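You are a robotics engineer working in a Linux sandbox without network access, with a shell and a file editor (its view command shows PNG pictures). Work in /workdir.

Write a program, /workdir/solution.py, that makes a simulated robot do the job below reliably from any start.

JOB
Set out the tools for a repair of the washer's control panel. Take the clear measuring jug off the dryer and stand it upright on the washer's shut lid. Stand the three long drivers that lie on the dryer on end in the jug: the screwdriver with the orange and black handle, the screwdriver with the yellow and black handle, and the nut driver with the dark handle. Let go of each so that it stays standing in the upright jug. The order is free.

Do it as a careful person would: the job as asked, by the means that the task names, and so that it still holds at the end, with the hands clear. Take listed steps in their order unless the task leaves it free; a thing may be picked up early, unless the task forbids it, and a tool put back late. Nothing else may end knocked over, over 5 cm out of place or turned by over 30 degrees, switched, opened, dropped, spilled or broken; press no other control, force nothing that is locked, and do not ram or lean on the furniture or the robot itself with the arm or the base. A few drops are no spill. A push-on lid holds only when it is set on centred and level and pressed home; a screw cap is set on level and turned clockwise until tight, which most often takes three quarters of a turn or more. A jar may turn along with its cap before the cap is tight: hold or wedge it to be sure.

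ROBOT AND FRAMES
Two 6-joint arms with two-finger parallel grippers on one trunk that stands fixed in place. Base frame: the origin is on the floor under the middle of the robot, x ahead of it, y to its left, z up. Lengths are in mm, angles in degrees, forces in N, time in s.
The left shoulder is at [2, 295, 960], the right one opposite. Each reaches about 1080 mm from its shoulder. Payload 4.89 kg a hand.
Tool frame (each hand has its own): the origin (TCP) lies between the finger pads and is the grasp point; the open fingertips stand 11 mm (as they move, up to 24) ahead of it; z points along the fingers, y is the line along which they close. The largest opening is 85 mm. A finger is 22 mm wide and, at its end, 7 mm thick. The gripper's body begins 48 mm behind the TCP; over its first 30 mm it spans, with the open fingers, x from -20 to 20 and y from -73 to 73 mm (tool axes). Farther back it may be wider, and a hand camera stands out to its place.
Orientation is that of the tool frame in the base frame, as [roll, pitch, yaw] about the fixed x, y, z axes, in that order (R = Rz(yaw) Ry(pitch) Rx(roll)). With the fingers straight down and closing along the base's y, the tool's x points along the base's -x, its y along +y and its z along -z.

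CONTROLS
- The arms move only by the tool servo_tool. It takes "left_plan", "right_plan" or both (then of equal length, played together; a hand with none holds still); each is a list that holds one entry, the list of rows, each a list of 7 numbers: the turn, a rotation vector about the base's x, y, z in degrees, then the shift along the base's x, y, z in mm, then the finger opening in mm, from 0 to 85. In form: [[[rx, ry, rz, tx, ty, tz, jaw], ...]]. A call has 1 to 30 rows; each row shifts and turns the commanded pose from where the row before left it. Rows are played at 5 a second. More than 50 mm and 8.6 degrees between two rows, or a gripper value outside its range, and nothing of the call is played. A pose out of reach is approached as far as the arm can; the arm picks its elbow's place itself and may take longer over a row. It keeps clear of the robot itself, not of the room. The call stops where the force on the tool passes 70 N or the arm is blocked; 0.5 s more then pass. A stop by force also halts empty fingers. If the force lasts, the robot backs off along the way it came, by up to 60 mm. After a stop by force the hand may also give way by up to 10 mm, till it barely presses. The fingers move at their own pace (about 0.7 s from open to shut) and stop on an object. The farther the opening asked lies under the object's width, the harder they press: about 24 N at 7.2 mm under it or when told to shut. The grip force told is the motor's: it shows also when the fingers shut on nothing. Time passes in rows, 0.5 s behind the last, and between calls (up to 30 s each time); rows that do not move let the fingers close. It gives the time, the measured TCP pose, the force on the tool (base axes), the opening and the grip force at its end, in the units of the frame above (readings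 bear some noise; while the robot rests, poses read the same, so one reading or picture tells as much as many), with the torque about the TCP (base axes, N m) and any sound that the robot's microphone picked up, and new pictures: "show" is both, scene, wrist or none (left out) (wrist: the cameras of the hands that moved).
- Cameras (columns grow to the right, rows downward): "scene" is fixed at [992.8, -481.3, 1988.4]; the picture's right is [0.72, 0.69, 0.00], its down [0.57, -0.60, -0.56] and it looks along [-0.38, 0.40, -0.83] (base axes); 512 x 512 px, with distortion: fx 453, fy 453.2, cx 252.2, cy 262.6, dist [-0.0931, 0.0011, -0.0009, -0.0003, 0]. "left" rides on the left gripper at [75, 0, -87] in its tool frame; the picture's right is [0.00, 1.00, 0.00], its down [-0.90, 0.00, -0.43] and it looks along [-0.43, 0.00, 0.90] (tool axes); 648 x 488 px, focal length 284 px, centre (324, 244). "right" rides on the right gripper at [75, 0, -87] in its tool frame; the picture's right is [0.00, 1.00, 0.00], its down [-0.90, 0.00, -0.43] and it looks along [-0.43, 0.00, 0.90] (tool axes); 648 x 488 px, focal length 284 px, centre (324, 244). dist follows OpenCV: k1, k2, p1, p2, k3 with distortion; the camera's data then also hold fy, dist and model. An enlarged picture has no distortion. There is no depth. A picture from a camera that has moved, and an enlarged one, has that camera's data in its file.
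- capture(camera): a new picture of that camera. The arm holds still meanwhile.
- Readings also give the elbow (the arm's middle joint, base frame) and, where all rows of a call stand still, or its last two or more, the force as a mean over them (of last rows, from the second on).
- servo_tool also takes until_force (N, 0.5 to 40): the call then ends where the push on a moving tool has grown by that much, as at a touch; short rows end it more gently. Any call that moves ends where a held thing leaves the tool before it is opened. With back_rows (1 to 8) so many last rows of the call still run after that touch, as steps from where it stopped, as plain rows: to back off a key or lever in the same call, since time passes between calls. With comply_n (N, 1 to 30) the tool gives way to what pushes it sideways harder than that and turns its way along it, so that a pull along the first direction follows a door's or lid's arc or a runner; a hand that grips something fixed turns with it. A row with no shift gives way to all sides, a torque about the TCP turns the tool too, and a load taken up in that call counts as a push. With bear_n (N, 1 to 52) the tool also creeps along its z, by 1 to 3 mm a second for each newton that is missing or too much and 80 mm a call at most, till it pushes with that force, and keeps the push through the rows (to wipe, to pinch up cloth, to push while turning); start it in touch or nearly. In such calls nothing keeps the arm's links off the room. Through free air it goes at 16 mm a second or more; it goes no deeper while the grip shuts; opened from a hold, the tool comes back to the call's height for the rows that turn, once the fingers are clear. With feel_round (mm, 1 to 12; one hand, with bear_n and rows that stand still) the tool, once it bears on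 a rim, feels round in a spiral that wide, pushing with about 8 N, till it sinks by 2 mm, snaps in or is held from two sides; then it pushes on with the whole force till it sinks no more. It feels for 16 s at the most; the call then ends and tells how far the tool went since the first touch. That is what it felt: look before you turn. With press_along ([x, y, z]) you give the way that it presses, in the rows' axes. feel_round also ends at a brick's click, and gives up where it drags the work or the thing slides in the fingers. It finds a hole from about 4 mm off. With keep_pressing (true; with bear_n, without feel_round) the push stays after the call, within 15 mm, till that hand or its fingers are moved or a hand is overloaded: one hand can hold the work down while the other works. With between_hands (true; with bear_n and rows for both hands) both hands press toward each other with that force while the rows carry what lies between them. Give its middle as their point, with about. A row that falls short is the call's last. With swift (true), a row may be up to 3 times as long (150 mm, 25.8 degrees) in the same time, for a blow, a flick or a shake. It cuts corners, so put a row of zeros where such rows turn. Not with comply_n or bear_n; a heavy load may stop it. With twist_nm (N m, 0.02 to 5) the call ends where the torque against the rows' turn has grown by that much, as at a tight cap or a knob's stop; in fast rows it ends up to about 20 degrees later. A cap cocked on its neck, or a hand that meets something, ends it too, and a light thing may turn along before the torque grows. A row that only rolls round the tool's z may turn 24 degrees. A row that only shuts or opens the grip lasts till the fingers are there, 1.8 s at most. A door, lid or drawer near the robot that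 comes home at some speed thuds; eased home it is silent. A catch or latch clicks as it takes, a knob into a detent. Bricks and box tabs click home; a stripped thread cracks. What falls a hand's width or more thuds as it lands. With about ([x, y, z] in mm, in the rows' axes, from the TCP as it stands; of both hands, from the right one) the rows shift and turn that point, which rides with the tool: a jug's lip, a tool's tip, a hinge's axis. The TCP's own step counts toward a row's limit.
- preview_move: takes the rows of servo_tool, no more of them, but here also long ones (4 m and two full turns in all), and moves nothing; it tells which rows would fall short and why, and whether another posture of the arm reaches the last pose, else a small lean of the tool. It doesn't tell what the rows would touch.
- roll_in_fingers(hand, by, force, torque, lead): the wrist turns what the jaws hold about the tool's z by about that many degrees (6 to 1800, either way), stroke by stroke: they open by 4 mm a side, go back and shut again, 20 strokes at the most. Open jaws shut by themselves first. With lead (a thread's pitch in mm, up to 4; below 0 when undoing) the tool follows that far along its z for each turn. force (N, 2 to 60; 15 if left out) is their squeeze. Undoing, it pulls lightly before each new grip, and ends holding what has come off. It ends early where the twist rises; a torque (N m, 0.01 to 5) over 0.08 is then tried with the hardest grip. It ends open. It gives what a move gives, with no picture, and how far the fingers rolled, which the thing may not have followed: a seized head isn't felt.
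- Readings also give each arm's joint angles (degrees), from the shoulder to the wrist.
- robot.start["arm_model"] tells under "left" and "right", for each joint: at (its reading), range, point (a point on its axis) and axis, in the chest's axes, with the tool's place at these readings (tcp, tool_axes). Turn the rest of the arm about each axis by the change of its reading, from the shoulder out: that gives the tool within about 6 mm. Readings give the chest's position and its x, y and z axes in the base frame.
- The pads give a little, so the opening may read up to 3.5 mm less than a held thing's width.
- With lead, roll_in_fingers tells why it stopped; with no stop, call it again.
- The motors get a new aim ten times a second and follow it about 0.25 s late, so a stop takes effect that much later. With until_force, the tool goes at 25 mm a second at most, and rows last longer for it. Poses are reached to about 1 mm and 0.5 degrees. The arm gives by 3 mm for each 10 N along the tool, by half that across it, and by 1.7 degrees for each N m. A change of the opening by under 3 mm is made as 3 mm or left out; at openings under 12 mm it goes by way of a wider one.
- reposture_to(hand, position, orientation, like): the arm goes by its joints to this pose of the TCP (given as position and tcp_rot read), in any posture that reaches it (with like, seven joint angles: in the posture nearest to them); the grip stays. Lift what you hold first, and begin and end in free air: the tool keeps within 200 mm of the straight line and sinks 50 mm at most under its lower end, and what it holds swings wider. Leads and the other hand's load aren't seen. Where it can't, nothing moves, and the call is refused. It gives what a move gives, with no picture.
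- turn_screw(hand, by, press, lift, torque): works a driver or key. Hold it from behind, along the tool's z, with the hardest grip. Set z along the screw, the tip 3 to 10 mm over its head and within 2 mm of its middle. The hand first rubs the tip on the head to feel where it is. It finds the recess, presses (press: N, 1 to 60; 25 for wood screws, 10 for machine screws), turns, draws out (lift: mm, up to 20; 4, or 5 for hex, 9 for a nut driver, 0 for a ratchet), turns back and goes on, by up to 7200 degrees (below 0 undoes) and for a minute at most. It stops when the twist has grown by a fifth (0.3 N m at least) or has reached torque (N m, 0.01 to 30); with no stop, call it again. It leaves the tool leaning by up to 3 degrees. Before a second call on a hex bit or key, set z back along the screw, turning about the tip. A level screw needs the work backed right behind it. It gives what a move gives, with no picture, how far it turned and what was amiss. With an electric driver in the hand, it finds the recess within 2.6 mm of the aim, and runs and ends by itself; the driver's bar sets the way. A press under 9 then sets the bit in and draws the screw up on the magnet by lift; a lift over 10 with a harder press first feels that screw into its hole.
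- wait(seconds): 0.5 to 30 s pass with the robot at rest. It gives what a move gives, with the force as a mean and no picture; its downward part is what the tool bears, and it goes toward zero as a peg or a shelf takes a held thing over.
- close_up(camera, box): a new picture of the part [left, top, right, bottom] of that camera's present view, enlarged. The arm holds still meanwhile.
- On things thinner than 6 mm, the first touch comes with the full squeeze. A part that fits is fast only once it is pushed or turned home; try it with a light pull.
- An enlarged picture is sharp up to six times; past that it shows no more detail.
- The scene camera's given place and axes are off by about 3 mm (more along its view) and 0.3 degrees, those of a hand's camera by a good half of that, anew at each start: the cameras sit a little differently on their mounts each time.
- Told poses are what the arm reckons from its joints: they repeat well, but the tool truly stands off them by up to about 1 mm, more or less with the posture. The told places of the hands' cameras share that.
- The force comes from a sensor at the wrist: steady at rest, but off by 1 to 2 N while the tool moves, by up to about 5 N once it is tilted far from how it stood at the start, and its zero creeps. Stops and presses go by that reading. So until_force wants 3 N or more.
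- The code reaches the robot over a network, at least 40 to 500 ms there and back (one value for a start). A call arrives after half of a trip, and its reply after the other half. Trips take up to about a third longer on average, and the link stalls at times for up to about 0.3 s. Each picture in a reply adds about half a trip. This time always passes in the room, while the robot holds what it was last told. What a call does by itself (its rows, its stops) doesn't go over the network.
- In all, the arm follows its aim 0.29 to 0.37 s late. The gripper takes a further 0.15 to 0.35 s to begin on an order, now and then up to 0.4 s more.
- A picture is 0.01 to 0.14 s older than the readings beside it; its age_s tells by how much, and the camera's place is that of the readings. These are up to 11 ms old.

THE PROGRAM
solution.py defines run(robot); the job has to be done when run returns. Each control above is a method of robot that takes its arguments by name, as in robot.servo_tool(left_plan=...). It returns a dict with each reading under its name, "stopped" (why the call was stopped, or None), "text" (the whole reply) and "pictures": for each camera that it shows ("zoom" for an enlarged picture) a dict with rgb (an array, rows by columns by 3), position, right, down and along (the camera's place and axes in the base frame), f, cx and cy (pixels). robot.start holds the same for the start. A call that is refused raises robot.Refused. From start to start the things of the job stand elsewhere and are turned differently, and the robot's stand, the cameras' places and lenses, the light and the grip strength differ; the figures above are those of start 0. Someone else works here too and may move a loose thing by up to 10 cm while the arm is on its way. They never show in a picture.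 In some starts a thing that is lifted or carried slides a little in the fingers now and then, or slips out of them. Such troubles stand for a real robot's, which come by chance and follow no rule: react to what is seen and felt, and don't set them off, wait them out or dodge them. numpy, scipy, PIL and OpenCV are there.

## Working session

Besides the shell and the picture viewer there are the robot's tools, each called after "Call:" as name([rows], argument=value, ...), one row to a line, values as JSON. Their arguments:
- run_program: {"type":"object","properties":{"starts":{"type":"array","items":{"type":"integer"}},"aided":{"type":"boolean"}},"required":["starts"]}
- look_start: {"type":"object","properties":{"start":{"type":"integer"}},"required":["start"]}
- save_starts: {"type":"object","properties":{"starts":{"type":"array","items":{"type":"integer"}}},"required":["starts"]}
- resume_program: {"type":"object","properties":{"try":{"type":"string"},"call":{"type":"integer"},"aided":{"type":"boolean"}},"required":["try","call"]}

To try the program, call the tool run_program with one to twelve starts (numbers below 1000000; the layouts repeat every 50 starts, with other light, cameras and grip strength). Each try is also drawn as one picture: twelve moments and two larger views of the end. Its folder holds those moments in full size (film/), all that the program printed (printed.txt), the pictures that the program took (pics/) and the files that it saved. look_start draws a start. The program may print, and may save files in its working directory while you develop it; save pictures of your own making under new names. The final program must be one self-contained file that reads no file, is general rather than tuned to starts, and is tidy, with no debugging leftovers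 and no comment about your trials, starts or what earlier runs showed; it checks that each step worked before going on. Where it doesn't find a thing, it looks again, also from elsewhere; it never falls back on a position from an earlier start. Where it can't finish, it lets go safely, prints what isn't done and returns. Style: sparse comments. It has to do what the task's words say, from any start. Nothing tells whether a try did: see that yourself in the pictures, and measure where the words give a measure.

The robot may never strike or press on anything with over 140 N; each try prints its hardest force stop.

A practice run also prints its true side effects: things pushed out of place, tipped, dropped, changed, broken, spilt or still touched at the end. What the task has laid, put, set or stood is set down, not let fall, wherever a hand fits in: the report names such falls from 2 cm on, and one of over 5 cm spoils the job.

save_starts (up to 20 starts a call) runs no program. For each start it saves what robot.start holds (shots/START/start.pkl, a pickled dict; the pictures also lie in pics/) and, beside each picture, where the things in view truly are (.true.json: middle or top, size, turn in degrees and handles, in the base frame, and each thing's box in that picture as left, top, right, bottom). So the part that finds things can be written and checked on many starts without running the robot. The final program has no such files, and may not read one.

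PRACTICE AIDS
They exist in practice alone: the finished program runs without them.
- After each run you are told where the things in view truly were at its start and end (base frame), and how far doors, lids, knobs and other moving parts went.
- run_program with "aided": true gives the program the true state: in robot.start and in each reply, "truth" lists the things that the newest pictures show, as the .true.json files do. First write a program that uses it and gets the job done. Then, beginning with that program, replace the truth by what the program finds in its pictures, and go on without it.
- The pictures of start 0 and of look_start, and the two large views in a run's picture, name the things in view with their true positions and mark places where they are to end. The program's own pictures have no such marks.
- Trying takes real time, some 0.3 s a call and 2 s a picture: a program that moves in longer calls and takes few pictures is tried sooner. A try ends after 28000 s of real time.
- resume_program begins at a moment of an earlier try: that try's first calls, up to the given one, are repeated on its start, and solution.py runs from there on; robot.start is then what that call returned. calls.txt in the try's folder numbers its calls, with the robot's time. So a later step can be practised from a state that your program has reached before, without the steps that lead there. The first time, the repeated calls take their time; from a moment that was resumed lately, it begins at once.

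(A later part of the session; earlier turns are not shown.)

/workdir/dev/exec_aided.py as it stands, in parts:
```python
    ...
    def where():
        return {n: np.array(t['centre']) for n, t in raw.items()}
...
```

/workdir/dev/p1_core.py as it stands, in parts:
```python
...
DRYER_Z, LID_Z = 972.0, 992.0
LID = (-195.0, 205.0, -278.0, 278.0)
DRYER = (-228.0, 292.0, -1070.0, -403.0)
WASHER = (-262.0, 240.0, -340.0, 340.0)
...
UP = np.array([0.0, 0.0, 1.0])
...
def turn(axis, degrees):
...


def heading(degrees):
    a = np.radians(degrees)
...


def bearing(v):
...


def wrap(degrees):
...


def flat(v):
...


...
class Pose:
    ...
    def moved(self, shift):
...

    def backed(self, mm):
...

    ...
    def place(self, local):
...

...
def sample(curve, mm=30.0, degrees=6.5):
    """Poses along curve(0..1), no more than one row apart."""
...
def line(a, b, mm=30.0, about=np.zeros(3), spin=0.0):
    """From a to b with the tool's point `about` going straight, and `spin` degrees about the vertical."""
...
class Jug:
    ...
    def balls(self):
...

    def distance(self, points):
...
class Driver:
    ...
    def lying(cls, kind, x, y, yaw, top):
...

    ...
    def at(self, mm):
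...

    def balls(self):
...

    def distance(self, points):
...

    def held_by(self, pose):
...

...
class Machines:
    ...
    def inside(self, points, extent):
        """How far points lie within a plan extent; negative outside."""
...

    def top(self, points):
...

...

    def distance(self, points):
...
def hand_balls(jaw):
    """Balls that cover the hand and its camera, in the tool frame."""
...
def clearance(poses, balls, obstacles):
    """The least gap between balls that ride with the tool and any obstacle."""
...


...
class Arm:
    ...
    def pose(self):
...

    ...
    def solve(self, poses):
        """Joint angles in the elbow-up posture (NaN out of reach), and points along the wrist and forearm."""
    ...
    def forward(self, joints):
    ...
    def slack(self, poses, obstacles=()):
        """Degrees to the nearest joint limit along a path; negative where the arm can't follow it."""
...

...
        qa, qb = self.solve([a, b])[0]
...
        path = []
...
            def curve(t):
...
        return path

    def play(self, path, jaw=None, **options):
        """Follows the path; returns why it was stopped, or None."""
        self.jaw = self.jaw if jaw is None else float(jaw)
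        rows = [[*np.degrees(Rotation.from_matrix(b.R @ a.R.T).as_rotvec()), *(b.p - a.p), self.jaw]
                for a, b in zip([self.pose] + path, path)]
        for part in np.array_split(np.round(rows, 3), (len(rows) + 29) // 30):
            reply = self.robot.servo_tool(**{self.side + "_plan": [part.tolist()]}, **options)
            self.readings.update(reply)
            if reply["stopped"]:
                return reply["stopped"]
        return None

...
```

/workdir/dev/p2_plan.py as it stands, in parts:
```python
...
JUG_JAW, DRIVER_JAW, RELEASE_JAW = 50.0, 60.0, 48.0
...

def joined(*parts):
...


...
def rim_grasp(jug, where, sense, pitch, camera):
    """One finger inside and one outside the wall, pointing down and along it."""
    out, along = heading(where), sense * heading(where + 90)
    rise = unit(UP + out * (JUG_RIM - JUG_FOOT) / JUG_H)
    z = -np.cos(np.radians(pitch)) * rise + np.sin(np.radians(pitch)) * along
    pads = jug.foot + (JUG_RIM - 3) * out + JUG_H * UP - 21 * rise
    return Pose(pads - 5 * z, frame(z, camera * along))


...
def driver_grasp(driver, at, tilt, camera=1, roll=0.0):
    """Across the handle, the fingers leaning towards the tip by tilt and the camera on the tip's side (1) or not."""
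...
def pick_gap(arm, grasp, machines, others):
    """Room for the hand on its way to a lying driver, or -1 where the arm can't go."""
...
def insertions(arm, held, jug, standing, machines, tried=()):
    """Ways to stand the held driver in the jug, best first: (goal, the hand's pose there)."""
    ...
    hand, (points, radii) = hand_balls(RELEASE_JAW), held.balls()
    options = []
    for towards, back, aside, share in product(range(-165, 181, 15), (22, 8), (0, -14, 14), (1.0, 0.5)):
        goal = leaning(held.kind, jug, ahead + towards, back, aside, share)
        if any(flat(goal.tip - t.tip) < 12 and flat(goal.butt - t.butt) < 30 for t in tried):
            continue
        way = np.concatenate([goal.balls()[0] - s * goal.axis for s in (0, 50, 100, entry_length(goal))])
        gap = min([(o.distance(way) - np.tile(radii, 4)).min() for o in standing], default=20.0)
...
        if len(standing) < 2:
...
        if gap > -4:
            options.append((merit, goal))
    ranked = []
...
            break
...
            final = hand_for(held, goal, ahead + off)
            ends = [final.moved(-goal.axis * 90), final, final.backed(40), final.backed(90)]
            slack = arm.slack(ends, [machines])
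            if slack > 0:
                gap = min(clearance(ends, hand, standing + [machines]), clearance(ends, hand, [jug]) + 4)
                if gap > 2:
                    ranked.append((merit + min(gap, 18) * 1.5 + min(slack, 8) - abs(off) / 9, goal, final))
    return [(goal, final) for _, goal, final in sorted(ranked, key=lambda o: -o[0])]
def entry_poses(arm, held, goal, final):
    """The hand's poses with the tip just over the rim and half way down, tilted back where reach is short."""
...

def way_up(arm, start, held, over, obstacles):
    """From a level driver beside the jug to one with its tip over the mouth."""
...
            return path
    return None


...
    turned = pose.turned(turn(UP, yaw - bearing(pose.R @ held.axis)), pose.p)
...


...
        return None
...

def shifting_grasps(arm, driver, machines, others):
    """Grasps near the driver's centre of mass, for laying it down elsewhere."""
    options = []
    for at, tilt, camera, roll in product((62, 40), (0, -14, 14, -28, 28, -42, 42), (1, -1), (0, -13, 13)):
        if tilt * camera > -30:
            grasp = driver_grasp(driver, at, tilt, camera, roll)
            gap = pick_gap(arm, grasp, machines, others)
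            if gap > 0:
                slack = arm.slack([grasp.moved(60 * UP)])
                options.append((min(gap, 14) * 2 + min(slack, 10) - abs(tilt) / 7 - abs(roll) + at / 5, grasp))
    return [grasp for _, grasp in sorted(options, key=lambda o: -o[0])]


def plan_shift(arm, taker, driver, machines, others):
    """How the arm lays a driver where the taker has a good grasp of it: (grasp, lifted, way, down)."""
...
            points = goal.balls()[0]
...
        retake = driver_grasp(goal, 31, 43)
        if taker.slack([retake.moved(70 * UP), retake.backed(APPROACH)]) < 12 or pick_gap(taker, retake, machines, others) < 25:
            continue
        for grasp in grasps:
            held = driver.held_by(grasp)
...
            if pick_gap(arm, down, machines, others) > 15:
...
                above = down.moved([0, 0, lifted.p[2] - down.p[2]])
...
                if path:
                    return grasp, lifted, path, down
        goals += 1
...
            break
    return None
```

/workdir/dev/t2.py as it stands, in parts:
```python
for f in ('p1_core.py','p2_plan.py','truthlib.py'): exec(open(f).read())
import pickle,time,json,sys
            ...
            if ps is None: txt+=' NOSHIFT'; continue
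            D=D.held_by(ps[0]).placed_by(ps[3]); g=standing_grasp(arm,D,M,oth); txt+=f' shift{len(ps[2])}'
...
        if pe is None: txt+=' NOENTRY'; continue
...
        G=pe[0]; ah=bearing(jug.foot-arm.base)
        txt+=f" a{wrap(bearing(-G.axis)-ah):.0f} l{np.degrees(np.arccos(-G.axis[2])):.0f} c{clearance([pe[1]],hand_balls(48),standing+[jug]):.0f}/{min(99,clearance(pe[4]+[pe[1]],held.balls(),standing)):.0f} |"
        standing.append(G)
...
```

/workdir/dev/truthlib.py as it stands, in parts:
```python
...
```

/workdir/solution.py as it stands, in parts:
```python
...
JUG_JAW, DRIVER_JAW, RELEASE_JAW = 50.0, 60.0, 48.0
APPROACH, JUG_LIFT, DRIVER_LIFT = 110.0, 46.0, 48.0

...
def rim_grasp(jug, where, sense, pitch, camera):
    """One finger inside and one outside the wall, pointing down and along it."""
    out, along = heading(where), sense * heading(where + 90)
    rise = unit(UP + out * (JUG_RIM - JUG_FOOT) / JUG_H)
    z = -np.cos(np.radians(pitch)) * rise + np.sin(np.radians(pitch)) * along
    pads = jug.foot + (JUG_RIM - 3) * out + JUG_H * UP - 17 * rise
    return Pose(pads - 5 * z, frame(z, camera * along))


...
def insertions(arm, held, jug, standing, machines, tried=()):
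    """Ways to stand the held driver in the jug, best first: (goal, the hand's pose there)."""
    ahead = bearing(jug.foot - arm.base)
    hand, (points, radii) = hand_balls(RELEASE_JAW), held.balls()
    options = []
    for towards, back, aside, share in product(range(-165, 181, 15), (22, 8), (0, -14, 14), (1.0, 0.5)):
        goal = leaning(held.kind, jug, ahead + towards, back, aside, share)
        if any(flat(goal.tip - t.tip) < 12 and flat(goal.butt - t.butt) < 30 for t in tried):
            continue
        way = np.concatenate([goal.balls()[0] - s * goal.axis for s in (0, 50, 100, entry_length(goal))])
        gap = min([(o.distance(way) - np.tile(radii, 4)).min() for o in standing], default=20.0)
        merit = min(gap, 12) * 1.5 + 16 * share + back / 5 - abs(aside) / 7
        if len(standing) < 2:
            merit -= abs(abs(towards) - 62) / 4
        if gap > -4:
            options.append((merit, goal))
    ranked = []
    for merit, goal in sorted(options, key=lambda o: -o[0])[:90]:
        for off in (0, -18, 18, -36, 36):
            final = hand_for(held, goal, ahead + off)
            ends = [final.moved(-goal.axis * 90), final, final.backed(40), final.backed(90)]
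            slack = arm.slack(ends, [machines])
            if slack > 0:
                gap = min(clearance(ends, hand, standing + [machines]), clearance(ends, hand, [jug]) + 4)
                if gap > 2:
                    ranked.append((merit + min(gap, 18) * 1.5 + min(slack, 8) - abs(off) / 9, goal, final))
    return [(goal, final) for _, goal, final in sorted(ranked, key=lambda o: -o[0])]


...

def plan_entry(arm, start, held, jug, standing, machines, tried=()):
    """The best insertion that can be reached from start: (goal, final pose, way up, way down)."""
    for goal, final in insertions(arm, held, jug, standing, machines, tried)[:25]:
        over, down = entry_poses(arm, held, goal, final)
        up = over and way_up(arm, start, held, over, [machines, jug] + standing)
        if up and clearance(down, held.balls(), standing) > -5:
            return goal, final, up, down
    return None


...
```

```bash
cd /workdir; cat runs/007_start*/notes.txt | cut -c1-200
```

```text
0 row 12 [-3.2  0.3  4.9] foot Jug(foot=array([ 709.5,   99.1, 1014. ]), yaw=16.0) 3 4.4 None
0 slid Jug(foot=array([676. , 210.3, 992. ]), yaw=3.0) 0
1 row 12 [-0.3 -1.   4.6] foot Jug(foot=array([ 776. , -100.5, 1013. ]), yaw=2.0) 3 5.7 None
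1 slid Jug(foot=array([ 797. , -167.8,  972. ]), yaw=-1.0) 0
2 held Jug(foot=array([668.2, 209.6, 992. ]), yaw=10.0) 0
3 row 6 [-0.1 -0.9  6.3] foot Jug(foot=array([ 731.1,   32.8, 1011. ]), yaw=5.0) 4 5.7 None
3 slid Jug(foot=array([ 799., -168.,  972.]), yaw=0.0) 0
4 held Jug(foot=array([669.3, 209.1, 992. ]), yaw=12.0) 0
5 held Jug(foot=array([ 793.1, -167.5,  972. ]), yaw=6.0) 0
6 row 12 [-3.5 -0.2  3.7] foot Jug(foot=array([ 710.1,   99.3, 1015. ]), yaw=7.0) 3 4.7 None
6 slid Jug(foot=array([675.1, 209.8, 992. ]), yaw=5.0) 0
7 held Jug(foot=array([ 794., -168.,  972.]), yaw=4.0) 0
8 row 6 [ 1.8 -1.1  3.3] foot Jug(foot=array([ 750.1,  -34.2, 1014. ]), yaw=5.0) 2 5.2 None
8 slid Jug(foot=array([667.4, 208.9, 992. ]), yaw=13.0) 0
9 held Jug(foot=array([ 794., -167.,  972.]), yaw=4.0) 0
10 row 0 [ 2.7 -1.3  3.3] foot Jug(foot=array([ 794. , -165.7, 1015. ]), yaw=3.0) 2 5.2 None
10 row 6 [-4.8 -0.1  5.1] foot Jug(foot=array([ 755. ,  -32.7, 1011. ]), yaw=3.0) 4 4.4 None
10 slid Jug(foot=array([678. , 209.5, 992. ]), yaw=2.0) 0
11 row 0 [ 7.8 -5.   6.7] foot Jug(foot=array([ 689.1,  160.8, 1008. ]), yaw=5.0) 4 7.5 None
11 row 6 [-8.5  5.3  0.1] foot Jug(foot=array([ 737. ,   32.8, 1012. ]), yaw=1.0) 3 5.7 None
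11 slid Jug(foot=array([ 797. , -167.7,  972. ]), yaw=3.0) 0
0 row 18 [-2.1  0.9  8.6] foot Jug(foot=array([ 675.1,  143.6, 1011. ]), yaw=-103.0) 4 4.9 None
0 slid Jug(foot=array([636.7, 252.7, 992. ]), yaw=-101.0) 0
1 row 0 [-2.   1.8 10.7] foot Jug(foot=array([ 656.1,  214.6, 1009. ]), yaw=-103.0) 4 5.6 None
1 row 6 [-1.1  0.4  8. ] foot Jug(foot=array([ 712.4,   81.9, 1001. ]), yaw=-122.0) 8 5.2 None
1 slid Jug(foot=array([ 847.5, -232.6,  972. ]), yaw=-153.0) 0
2 row 6 [-0.6  1.2  6.1] foot Jug(foot=array([ 773.9, -116.2, 1013. ]), yaw=-141.0) 3 4.9 None
2 row 12 [-0.7  1.5  9.3] foot Jug(foot=array([ 724. ,   23.7, 1004. ]), yaw=-130.0) 7 4.5 None
2 row 18 [-4.  -0.9 10.6] foot Jug(foot=array([674.2, 165. , 994. ]), yaw=-121.0) 12 3.1 None
2 slid Jug(foot=array([634.5, 274.9, 992. ]), yaw=-96.0) 0
3 held Jug(foot=array([ 833.1, -241. ,  972. ]), yaw=-159.0) 0
4 row 18 [-1.8  0.7  6.4] foot Jug(foot=array([ 677.6,  137.4, 1014. ]), yaw=-118.0) 3 4.9 None
4 slid Jug(foot=array([635.9, 252.7, 992. ]), yaw=-102.0) 0
5 row 12 [-0.7  1.1 10.4] foot Jug(foot=array([ 764.6,  -57.8, 1008. ]), yaw=-139.0) 5 5.6 None
5 row 18 [-1.4 -1.3  9.2] foot Jug(foot=array([ 822.9, -192.5, 1000. ]), yaw=-157.0) 9 5.2 None
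5 slid Jug(foot=array([ 849.6, -229.9,  972. ]), yaw=-154.0) 0
6 held Jug(foot=array([637.1, 244.4, 992. ]), yaw=-107.0) 0
7 row 18 [-0.8  1.3  9.5] foot Jug(foot=array([ 818.8, -194.3, 1007. ]), yaw=-156.0) 5 5.6 None
7 slid Jug(foot=array([ 840.5, -235.6,  972. ]), yaw=-153.0) 0
8 row 24 [-1.8  0.3  5. ] foot Jug(foot=array([ 636.9,  247.5, 1015. ]), yaw=-106.0) 2 5.2 None
8 slid Jug(foot=array([636.7, 248.7, 992. ]), yaw=-101.0) 0
9 row 0 [-1.  -0.6  8.7] foot Jug(foot=array([ 656.1,  209.6, 1009. ]), yaw=-103.0) 4 5.6 None
9 row 18 [-1.   0.2  7.6] foot Jug(foot=array([ 821.8, -194.3, 1003. ]), yaw=-156.0) 7 5.2 None
9 slid Jug(foot=array([ 846.2, -230.2,  972. ]), yaw=-151.0) 0
10 held Jug(foot=array([636.9, 246.7, 992. ]), yaw=-102.0) 0
11 row 0 [-0.5  1.7 10.4] foot Jug(foot=array([ 656.4,  209.6, 1008. ]), yaw=-104.0) 5 5.6 None
11 slid Jug(foot=array([ 839.5, -236.6,  972. ]), yaw=-153.0) 0
```

```bash
cd /workdir/dev; python3 - <<'EOF'
s=open('p1_core.py').read()
s=s.replace('''    def top(self, points):
        return np.where(self.inside(points, LID) > 0, LID_Z, DRYER_Z)
''','''    def top(self, points):
        on = np.maximum(self.inside(points, DRYER), self.inside(points, WASHER)) > 0
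        return np.where(self.inside(points, LID) > 0, LID_Z, np.where(on, DRYER_Z, DRYER_Z - 40))

    def within(self, point, extent, margin):
        """The nearest point that lies this far inside a plan extent."""
        low, high = self.lid[:2] + extent[::2], self.lid[:2] + extent[1::2]
        return np.r_[np.clip(point[:2], low + margin, high - margin), point[2]]
''')
s=s.replace('''    def play(self, path''','''    def guided(self, a, b, about, knots):
        """Like sweep, but the tool's point `about` passes through knots, given as (share of the turn, point)."""
        qa, qb = self.solve([a, b])[0]
        knots = [(0.0, a.place(about))] + knots + [(1.0, b.place(about))]
        path = []
        for (s0, p0), (s1, p1) in zip(knots, knots[1:]):
            def curve(t):
                R = self.forward(qa + (s0 + t * (s1 - s0)) * (qb - qa)).R
                return Pose(p0 + t * (p1 - p0) - R @ about, R)
            path += sample(curve, 28.0)
        return path

    def play(self, path''')
open('p1_core.py','w').write(s)

s=open('p2_plan.py').read()
s=s.replace("APPROACH, JUG_LIFT, DRIVER_LIFT = 110.0, 46.0, 48.0","APPROACH, JUG_LIFT, DRIVER_LIFT, BALANCE = 110.0, 56.0, 48.0, 70.0")
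s=s.replace("- 17 * rise","- 21 * rise")
s=s.replace("""        merit = min(gap, 12) * 1.5 + 16 * share + back / 5 - abs(aside) / 7
        if len(standing) < 2:
            merit -= abs(abs(towards) - 62) / 4""","""        merit = min(gap, 12) * 1.5 + 70 * share + back / 8 - abs(aside) / 7
        if len(standing) < 2:
            merit -= abs(abs(towards) - 62) / 5""")
s=s.replace("for merit, goal in sorted(options, key=lambda o: -o[0])[:90]:","for merit, goal in sorted(options, key=lambda o: -o[0]):\n        if len(ranked) > 150:\n            break")
s=s.replace("for off in (0, -18, 18, -36, 36):","for off in (0, -18, 18, -36, 36, -54, 54):")
a=s.index('def way_up'); b=s.index('def plan_entry')
s=s[:a]+'''def way_up(arm, start, held, over, obstacles):
    """From a level driver beside the jug to one with its tip over the mouth."""
    load, middle = joined(hand_balls(32), held.balls()), held.at(BALANCE)
    here, there = start.place(middle), over.place(middle)
    need = min(12.0, clearance([start, over], load, obstacles) - 1)
    for extra, along, share in product((0, 35, 70), (0.4, 0.15), (0.8, 0.95, 0.6)):
        beside = np.r_[(here + along * (there - here))[:2], there[2] + extra - 10]
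        knots = [(share, beside)] + [(1.0, there + extra * UP)] * (extra > 0)
        path = arm.guided(start, over, middle, knots)
        if arm.slack([start] + path, obstacles) > 0 and clearance(path, load, obstacles) > need:
            return path
    return None


def level_pose(pose, held, middle, yaw):
    """The hand moved and turned about the vertical so that the driver's middle and yaw are as given."""
    turned = pose.turned(turn(UP, yaw - bearing(pose.R @ held.axis)), pose.p)
    return turned.moved(middle - turned.place(held.at(BALANCE)))


def level_way(arm, start, held, keys, machines, obstacles):
    """A way on to the key poses that keeps the driver level, and turns it only well inside a machine's top."""
    load, middle = joined(hand_balls(32), held.balls()), held.at(BALANCE)
    need = min(8.0, clearance([start, keys[-1]], load, obstacles + [machines]) - 1)
    here, there = start.place(middle), keys[0].place(middle)
    extent = LID if machines.inside(there, WASHER) > 0 else DRYER
    spots = [machines.lid + [x, y, there[2] - LID_Z] for x in extent[0] + np.array([85, 150, 220])
             for y in np.linspace(extent[2] + 90, extent[3] - 90, 5)]
    spots.sort(key=lambda s: flat(s - here) + flat(s - there))
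    spin = wrap(bearing(keys[0].R @ held.axis) - bearing(start.R @ held.axis))
    onward = [q for a, b in zip(keys, keys[1:]) for q in line(a, b, 30)]
    if arm.slack(keys + onward[::-1], obstacles + [machines]) <= 0 or \\
            clearance(keys + onward, load, obstacles + [machines]) < need:
        return None
    roll = arm.solve([start, keys[0]])[0][:, 5]
    total = min((spin, spin - 360, spin + 360), key=lambda a: abs(a * arm.mirror[1] + roll[1] - roll[0]))
    for spot in [None] + spots:
        first = start.moved((machines.within(np.r_[here[:2], there[2]], extent, 70) if spot is None else spot) - here)
        second = first if spot is None else first.turned(turn(UP, total), spot)
        legs = [(start, first, 0.0), (first, keys[0], total)] if spot is None else \\
            [(start, first, 0.0), (first, second, total), (second, keys[0], 0.0)]
        path = [q for a, b, angle in legs for q in line(a, b, 30, middle, angle)]
        if arm.slack([start] + path, obstacles + [machines]) > 0 and clearance(path, load, obstacles + [machines]) > need:
            return path + onward
    return None


def ways_to_jug(arm, start, held, jug, machines, obstacles):
    """Level ways to the jug's side; the gap between the machines is crossed lengthwise, tip first."""
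    here = start.place(held.at(BALANCE))
    if here[1] > machines.lid[1] + WASHER[2]:
        yield [start]
    for yaw, dx in ((112, -35), (68, 55), (90, 110), (90, 0), (112, 0), (68, 10), (90, -100), (68, 100)):
        keys = [np.array([jug.foot[0] + dx, machines.lid[1] + y, max(here[2], DRYER_Z + 13 + DRIVER_LIFT)])
                for y in (DRYER[3] - 60, WASHER[2] + 30)]
        keys = [level_pose(start, held, key, yaw) for key in keys]
        if clearance(keys[1:], held.balls(), [jug]) > 18 and keys[0].place(held.at(BALANCE))[0] > machines.lid[0] + DRYER[0] + 60:
            path = level_way(arm, start, held, keys[here[1] > machines.lid[1] + DRYER[3] - 20:], machines, obstacles)
            if path:
                yield path


def plan_carry(arm, start, held, jug, standing, machines, others, tried=()):
    """From a lifted driver to one over the jug's mouth: (level way, way up)."""
    entries = []
    for goal, final in insertions(arm, held, jug, standing, machines, tried)[:40]:
        over, down = entry_poses(arm, held, goal, final)
        if over and clearance(down, held.balls(), standing) > -4:
            entries.append((goal, final, over, down))
            if len(entries) == 6:
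                break
    levels = list(ways_to_jug(arm, start, held, jug, machines, others)) if entries else []
    for (goal, final, over, down), level in product(entries, sorted(levels, key=len)):
        up = way_up(arm, level[-1], held, over, [machines, jug] + standing)
        if up:
            return goal, final, level, up, down
    return None


'''+s[s.index('def shifting_grasps'):]
a=s.index('def plan_shift')
s=s[:a]+'''def plan_shift(arm, taker, driver, machines, others):
    """How the arm lays a driver where the taker has a good grasp of it: (grasp, lifted, way, down)."""
    here, places = driver.at(BALANCE), []
    for extent, top in ((DRYER, DRYER_Z), (LID, LID_Z)):
        crossing = (here[1] > machines.lid[1] + WASHER[2] - 30) != (top == LID_Z)
        for dx, dy, yaw in product(np.arange(extent[0] + 80, extent[1] - 80, 50), np.arange(extent[2] + 70, extent[3] - 60, 50),
                                   range(60, 151, 15)):
            x, y, _ = machines.lid + [dx, dy, 0] - BALANCE * heading(yaw)
            goal = Driver.lying(driver.kind, x, y, yaw, top)
            points = goal.balls()[0]
            if machines.inside(points[:5], extent).min() > 55 and machines.inside(points, extent).min() > 10 and \\
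                    all(o.distance(points).min() > 35 for o in others):
                cost = flat(goal.at(BALANCE) - here) + abs(wrap(yaw - driver.yaw)) + abs(yaw - 90) + 400 * crossing
                places.append((cost, goal))
    grasps, goals = shifting_grasps(arm, driver, machines, others)[:10], 0
    for _, goal in sorted(places, key=lambda o: o[0]) if grasps else []:
        retake = driver_grasp(goal, 31, 43)
        if taker.slack([retake.moved(70 * UP), retake.backed(APPROACH)]) < 12 or pick_gap(taker, retake, machines, others) < 25:
            continue
        for grasp in grasps:
            held = driver.held_by(grasp)
            down = level_pose(grasp, held, goal.at(BALANCE), goal.yaw)
            if pick_gap(arm, down, machines, others) > 15:
                lifted = grasp.moved((DRIVER_LIFT + max(0.0, min(down.p[2] - grasp.p[2], 20.0))) * UP)
                above = down.moved([0, 0, lifted.p[2] - down.p[2]])
                path = level_way(arm, lifted, held, [above], machines, others)
                if path:
                    return grasp, lifted, path, down
        goals += 1
        if goals == 60:
            break
    return None
'''
open('p2_plan.py','w').write(s)
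s=open('t2.py').read()
a=s.index("        held=D.held_by(g)"); b=s.index("        G=pe[0]")
s=s[:a]+'''        held=D.held_by(g); pe=plan_carry(arm,g.moved(DRIVER_LIFT*UP),held,jug,standing,M,oth)
        txt+=f" t{np.degrees(np.arccos(-g.R[2,2])):.0f}"
        if pe is None: txt+=' NOENTRY'; continue
        txt+=f" lw{len(pe[2])} y{bearing(pe[2][-1].R@held.axis):.0f} up{len(pe[3])}"
'''+s[b:].replace("pe[3]+[pe[1]]","pe[4]+[pe[1]]").replace("txt+=' shift'","txt+=f' shift{len(ps[2])}'")
s=s.replace("txt+=' shift'","txt+=f' shift{len(ps[2])}'")
open('t2.py','w').write(s)
EOF
python3 t2.py | sed 's/goal.*cam//'
```

```text
Traceback (most recent call last):
  File "/workdir/dev/t2.py", line 22, in <module>
    held=D.held_by(g); pe=plan_carry(arm,g.moved(DRIVER_LIFT*UP),held,jug,standing,M,oth)
                          ~~~~~~~~~~^^^^^^^^^^^^^^^^^^^^^^^^^^^^^^^^^^^^^^^^^^^^^^^^^^^^^
  File "<string>", line 229, in plan_carry
  File "<string>", line 215, in ways_to_jug
TypeError: slice indices must be integers or None or have an __index__ method
```

```bash
cd /workdir/dev && ls -la && cat p1_core.py
```

```text
total 88
drwxr-xr-x 2 agent agent  4096 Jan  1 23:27 .
drwxr-xr-x 7 agent agent  4096 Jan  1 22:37 ..
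-rw-r--r-- 1 agent agent  8762 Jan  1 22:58 exec_aided.py
-rw-r--r-- 1 agent agent  2142 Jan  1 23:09 exp_grasp.py
-rw-r--r-- 1 agent agent  1732 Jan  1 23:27 exp_jug.py
-rw-r--r-- 1 agent agent  3020 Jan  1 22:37 explore1.py
-rw-r--r-- 1 agent agent  1766 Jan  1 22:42 io_.py
-rw-r--r-- 1 agent agent  2088 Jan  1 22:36 kin.py
-rw-r--r-- 1 agent agent   639 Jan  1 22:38 montage.py
-rw-r--r-- 1 agent agent 13795 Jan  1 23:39 p1_core.py
-rw-r--r-- 1 agent agent 14800 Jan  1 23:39 p2_plan.py
-rw-r--r-- 1 agent agent   345 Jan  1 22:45 t1.py
-rw-r--r-- 1 agent agent  1818 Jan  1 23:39 t2.py
-rw-r--r-- 1 agent agent   977 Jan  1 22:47 truthlib.py
"""Stand the measuring jug on the washer's lid, then stand the three long drivers in it."""
from dataclasses import dataclass, replace
from itertools import product

import cv2
import numpy as np
from scipy import ndimage, optimize
from scipy.spatial.transform import Rotation

# Sizes of the things in mm. Plan extents (x0, x1, y0, y1) count from the middle of the lid.
DRYER_Z, LID_Z = 972.0, 992.0
LID = (-195.0, 205.0, -278.0, 278.0)
DRYER = (-228.0, 292.0, -1070.0, -403.0)
WASHER = (-262.0, 240.0, -340.0, 340.0)
JUG_H, JUG_FOOT, JUG_RIM, JUG_FLOOR, JUG_HANDLE = 145.0, 50.0, 60.0, 4.0, 95.0
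LENGTH = {"orange": 204.0, "yellow": 214.0, "dark": 229.0}
HANDLE = {"orange": 100.0, "yellow": 108.0, "dark": 104.0}
NAME = {"orange": "orange screwdriver", "yellow": "yellow screwdriver", "dark": "nut driver"}

UP = np.array([0.0, 0.0, 1.0])
FINGERS_DOWN = np.diag([-1.0, 1.0, -1.0])
ARM_BASE = np.array([60.0, -420.0, 960.0])
UPPER_ARM, FOREARM, WRIST_SIDE, WRIST_LINK, TOOL = 425.0, 392.2, 133.3, 99.7, 242.0
JOINT_LOW = np.array([-100.0, -60.0, 14.0, -55.0, 25.0, -172.0])
JOINT_HIGH = np.array([120.0, 100.0, 150.0, 260.0, 155.0, 172.0])


class Trouble(Exception):
    """A step that did not work out."""


# ---------------------------------------------------------------- geometry

def unit(v):
    v = np.asarray(v, float)
    return v / np.linalg.norm(v, axis=-1, keepdims=True)


def turn(axis, degrees):
    return Rotation.from_rotvec(unit(axis) * np.radians(degrees)).as_matrix()


def heading(degrees):
    a = np.radians(degrees)
    return np.stack([np.cos(a), np.sin(a), np.zeros_like(a)], -1)


def bearing(v):
    return float(np.degrees(np.arctan2(v[1], v[0])))


def wrap(degrees):
    return (degrees + 180.0) % 360.0 - 180.0


def flat(v):
    return float(np.hypot(v[0], v[1]))


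def frame(z, x):
    """Axes with z as given and x as near to the given one as can be."""
    z = unit(z)
    x = unit(x - (x @ z) * z)
    return np.stack([x, np.cross(z, x), z], 1)


def aim(azimuth, pitch):
    """Fingers raised by pitch from straight down towards azimuth, the camera behind them."""
    return turn(UP, azimuth) @ turn([0, 1, 0], -pitch) @ FINGERS_DOWN


def segment_distance(points, a, b):
    t = np.clip((points - a) @ (b - a) / ((b - a) @ (b - a)), 0, 1)
    return np.linalg.norm(points - a - t[..., None] * (b - a), axis=-1)


@dataclass
class Pose:
    p: np.ndarray
    R: np.ndarray

    def moved(self, shift):
        return Pose(self.p + shift, self.R)

    def backed(self, mm):
        return self.moved(-mm * self.R[:, 2])

    def turned(self, R, about):
        return Pose(about + R @ (self.p - about), R @ self.R)

    def place(self, local):
        return np.asarray(local) @ self.R.T + self.p

    def local(self, points):
        return (np.asarray(points) - self.p) @ self.R


def sample(curve, mm=30.0, degrees=6.5):
    """Poses along curve(0..1), no more than one row apart."""
    probe = [curve(t) for t in np.linspace(0, 1, 7)]
    rows = 0.0
    for a, b in zip(probe, probe[1:]):
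        angle = np.degrees(np.arccos(np.clip((np.trace(a.R.T @ b.R) - 1) / 2, -1, 1)))
        rows = max(rows, 6 * np.linalg.norm(b.p - a.p) / mm, 6 * angle / degrees)
    n = int(rows) + 1
    return [curve(k / n) for k in range(1, n + 1)]


def line(a, b, mm=30.0, about=np.zeros(3), spin=0.0):
    """From a to b with the tool's point `about` going straight, and `spin` degrees about the vertical."""
    rest = Rotation.from_matrix(turn(UP, -spin) @ b.R @ a.R.T).as_rotvec()
    start, end = a.place(about), b.place(about)

    def curve(t):
        R = turn(UP, spin * t) @ Rotation.from_rotvec(rest * t).as_matrix() @ a.R
        return Pose(start + t * (end - start) - R @ about, R)
    return sample(curve, mm)


# ---------------------------------------------------------------- things

@dataclass
class Jug:
    foot: np.ndarray
    yaw: float

    def balls(self):
        ring = heading(np.arange(0, 360, 30.0))
        points = [self.foot + ring * (r - 6) + z * UP for r, z in ((50, 6), (55, 70), (60, 139))]
        points.append(self.foot + heading(self.yaw) * JUG_HANDLE + np.outer([30, 80, 130], UP))
        points = np.concatenate(points)
        return points, np.full(len(points), 6.0)

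    def distance(self, points):
        d = points - self.foot
        r, z = np.hypot(d[..., 0], d[..., 1]), d[..., 2]
        wall = JUG_FOOT - 1 + (JUG_RIM - JUG_FOOT) * np.clip(z / JUG_H, 0, 1)
        out = np.hypot(r - wall, np.maximum(z - JUG_H, 0)) - 1.5
        h = heading(self.yaw)
        for (r0, z0), (r1, z1), size in (((60, 132), (JUG_HANDLE, 130), 8), ((JUG_HANDLE, 130), (JUG_HANDLE, 30), 8),
                                         ((-58, 125), (-68, 141), 5)):
            out = np.minimum(out, segment_distance(d, r0 * h + z0 * UP, r1 * h + z1 * UP) - size)
        return out


@dataclass
class Driver:
    kind: str
    butt: np.ndarray
    axis: np.ndarray

    @classmethod
    def lying(cls, kind, x, y, yaw, top):
        return cls(kind, np.array([x, y, top + 17.5]), unit(heading(yaw) - 0.058 * UP))

    @property
    def tip(self):
        return self.at(LENGTH[self.kind])

    @property
    def yaw(self):
        return bearing(self.axis)

    def at(self, mm):
        return self.butt + np.multiply.outer(mm, self.axis)

    def balls(self):
        handle = np.linspace(16, HANDLE[self.kind] - 13, 5)
        shaft = np.linspace(HANDLE[self.kind] + 4, LENGTH[self.kind] - 4, 14)
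        radii = np.r_[16, 16.5, 16, 14, 13, np.full(14, 5.0 if self.kind == "dark" else 3.5)]
        return self.at(np.r_[handle, shaft]), radii

    def distance(self, points):
        handle = segment_distance(points, self.at(16), self.at(HANDLE[self.kind] - 30)) - 16.5
        neck = segment_distance(points, self.at(16), self.at(HANDLE[self.kind] - 12)) - 13
        return np.minimum(np.minimum(handle, neck), segment_distance(points, self.at(16), self.tip) - 4.5)

    def held_by(self, pose):
        return Driver(self.kind, pose.local(self.butt), self.axis @ pose.R)

    def placed_by(self, pose):
        return Driver(self.kind, pose.place(self.butt), pose.R @ self.axis)


@dataclass
class Clutter:
    """Another low thing on the dryer, as a rounded bar."""
    a: np.ndarray
    b: np.ndarray
    radius: float

    def distance(self, points):
        level = points * [1, 1, 0] + self.a[2] * UP
        beside = segment_distance(level, self.a, self.b) - self.radius
        above = points[..., 2] - (DRYER_Z + 31)
        return np.hypot(np.maximum(beside, 0), np.maximum(above, 0)) + np.minimum(np.maximum(beside, above), 0)


@dataclass
class Machines:
    lid: np.ndarray

    def inside(self, points, extent):
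        """How far points lie within a plan extent; negative outside."""
        x, y = points[..., 0] - self.lid[0], points[..., 1] - self.lid[1]
        return np.minimum(np.minimum(x - extent[0], extent[1] - x), np.minimum(y - extent[2], extent[3] - y))

    def top(self, points):
        on = np.maximum(self.inside(points, DRYER), self.inside(points, WASHER)) > 0
        return np.where(self.inside(points, LID) > 0, LID_Z, np.where(on, DRYER_Z, DRYER_Z - 40))

    def within(self, point, extent, margin):
        """The nearest point that lies this far inside a plan extent."""
        low, high = self.lid[:2] + extent[::2], self.lid[:2] + extent[1::2]
        return np.r_[np.clip(point[:2], low + margin, high - margin), point[2]]

    def distance(self, points):
        x, y, z = points[..., 0] - self.lid[0], points[..., 1] - self.lid[1], points[..., 2]
        lid = np.hypot(np.minimum(self.inside(points, LID), 0), np.maximum(z - LID_Z, 0))
        foot = np.where(y > WASHER[2] - 30, WASHER[1], DRYER[1])
        knobs = np.clip((z - DRYER_Z - 25) * 0.8, 0, 26)
        panel = np.maximum(0.9 * (foot - x) + 0.43 * (z - DRYER_Z) - knobs, z - 1135)
        walls = np.minimum(y - DRYER[2] + 380, DRYER[1] + 130 - x)
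        return np.minimum(np.minimum(z - DRYER_Z, lid), np.minimum(panel, walls))


def hand_balls(jaw):
    """Balls that cover the hand and its camera, in the tool frame."""
    w, end = jaw / 2, fingertip(jaw)
    balls = [(0, 0, -100, 42), (0, 0, -140, 42), (0, 0, -190, 46), (0, 0, -TOOL, 60), (80, 0, -98, 28), (52, 0, -115, 22)]
    for s in (-1, 1):
        balls += [(x, s * (w + 4), end - back, 4.5) for x in (-7, 7) for back in (4.5, 15, 26, 36)]
        balls += [(0, s * (w + 13), end - 48, 14), (0, s * (w + 17), -55, 17), (0, s * 46, -80, 21), (0, s * 18, -68, 22)]
    balls = np.array(balls, float)
    return balls[:, :3], balls[:, 3]


def fingertip(jaw):
    return 24.0 - 13.0 * (jaw / 85.0) ** 2.4


def clearance(poses, balls, obstacles):
    """The least gap between balls that ride with the tool and any obstacle."""
    points = np.einsum("nij,kj->nki", np.array([q.R for q in poses]), balls[0]) + np.array([q.p for q in poses])[:, None]
    return min([float((o.distance(points) - balls[1]).min()) for o in obstacles], default=np.inf)


# ---------------------------------------------------------------- arms

class Arm:
    def __init__(self, robot, side, readings):
        self.robot, self.side, self.readings = robot, side, readings
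        self.mirror = np.array([1.0, 1.0 if side == "right" else -1.0, 1.0])
        self.base = ARM_BASE * self.mirror
        self.jaw = 85.0

    @property
    def pose(self):
        angles = self.readings[self.side + "_tcp_rot"]
        return Pose(np.array(self.readings[self.side + "_position"], float),
                    Rotation.from_euler("xyz", angles, degrees=True).as_matrix())

    @property
    def width(self):
        return float(self.readings[self.side + "_grip_width"])

    @property
    def force(self):
        return np.array(self.readings[self.side + "_force"], float)

    def solve(self, poses):
        """Joint angles in the elbow-up posture (NaN out of reach), and points along the wrist and forearm."""
        R = np.array([q.R for q in poses])
        x, z = R[:, :, 0] * self.mirror, R[:, :, 2] * self.mirror
        w = np.array([q.p for q in poses]) * self.mirror - TOOL * z - ARM_BASE
        with np.errstate(invalid="ignore"):
            pan = np.degrees(np.arctan2(w[:, 1], w[:, 0]) - np.arcsin(WRIST_SIDE / (np.hypot(w[:, 0], w[:, 1]))))
            out, side = heading(pan), heading(pan + 90)
            link = unit(np.cross(side, z))
            wrist = w + WRIST_LINK * link
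            u, v = (wrist * out).sum(1), wrist[:, 2]
            elbow = np.arccos((u * u + v * v - UPPER_ARM ** 2 - FOREARM ** 2) / (2 * UPPER_ARM * FOREARM))
            lift = np.arctan2(u, v) - np.arctan2(FOREARM * np.sin(elbow), UPPER_ARM + FOREARM * np.cos(elbow))
            bend = lift + elbow + np.arctan2(-link[:, 2], -(link * out).sum(1))
            swing = np.arccos((z * side).sum(1))
            roll = np.arctan2((np.cross(link, x) * z).sum(1), (link * x).sum(1))
        joint = UPPER_ARM * (np.sin(lift)[:, None] * out + np.cos(lift)[:, None] * UP)
        end = wrist - WRIST_SIDE * side
        links = np.stack([wrist, end, (wrist + end) / 2, 0.75 * end + 0.25 * joint, (end + joint) / 2], 1)
        return np.c_[pan, np.degrees(np.c_[lift, elbow, bend, swing, roll])], (links + ARM_BASE) * self.mirror

    def forward(self, joints):
        pan, lift, elbow, bend, swing, roll = joints
        out, side = heading(pan), heading(pan + 90)
        up = [turn(side, a) @ UP for a in (lift, lift + elbow)]
        link = turn(side, lift + elbow - bend) @ -out
        z = turn(link, swing) @ side
        p = UPPER_ARM * up[0] + FOREARM * up[1] + WRIST_SIDE * side - WRIST_LINK * link + TOOL * z + ARM_BASE
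        return Pose(p * self.mirror, frame(z * self.mirror, turn(z, roll) @ link * self.mirror))

    def slack(self, poses, obstacles=()):
        """Degrees to the nearest joint limit along a path; negative where the arm can't follow it."""
        joints, links = self.solve(poses)
        if np.isnan(joints).any() or np.abs(np.diff(joints[:, 5])).max(initial=0) > 170:
            return -1.0
        if any(o.distance(links).min() < 70 for o in obstacles):
            return -1.0
        return float(np.minimum(joints - JOINT_LOW, JOINT_HIGH - joints).min())

    def sweep(self, a, b):
        """From a to b by even turns of the joints."""
        qa, qb = self.solve([a, b])[0]
        return sample(lambda t: self.forward(qa + t * (qb - qa)), 42.0, 7.5)

    def guided(self, a, b, about, knots):
        """Like sweep, but the tool's point `about` passes through knots, given as (share of the turn, point)."""
        qa, qb = self.solve([a, b])[0]
        knots = [(0.0, a.place(about))] + knots + [(1.0, b.place(about))]
        path = []
        for (s0, p0), (s1, p1) in zip(knots, knots[1:]):
            def curve(t):
                R = self.forward(qa + (s0 + t * (s1 - s0)) * (qb - qa)).R
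                return Pose(p0 + t * (p1 - p0) - R @ about, R)
            path += sample(curve, 28.0)
        return path

    def play(self, path, jaw=None, **options):
        """Follows the path; returns why it was stopped, or None."""
        self.jaw = self.jaw if jaw is None else float(jaw)
        rows = [[*np.degrees(Rotation.from_matrix(b.R @ a.R.T).as_rotvec()), *(b.p - a.p), self.jaw]
                for a, b in zip([self.pose] + path, path)]
        for part in np.array_split(np.round(rows, 3), (len(rows) + 29) // 30):
            reply = self.robot.servo_tool(**{self.side + "_plan": [part.tolist()]}, **options)
            self.readings.update(reply)
            if reply["stopped"]:
                return reply["stopped"]
        return None

    def grip(self, jaw, rows=3):
        self.jaw = float(jaw)
        self.readings.update(self.robot.servo_tool(**{self.side + "_plan": [[[0] * 6 + [self.jaw]] * rows]}))
```

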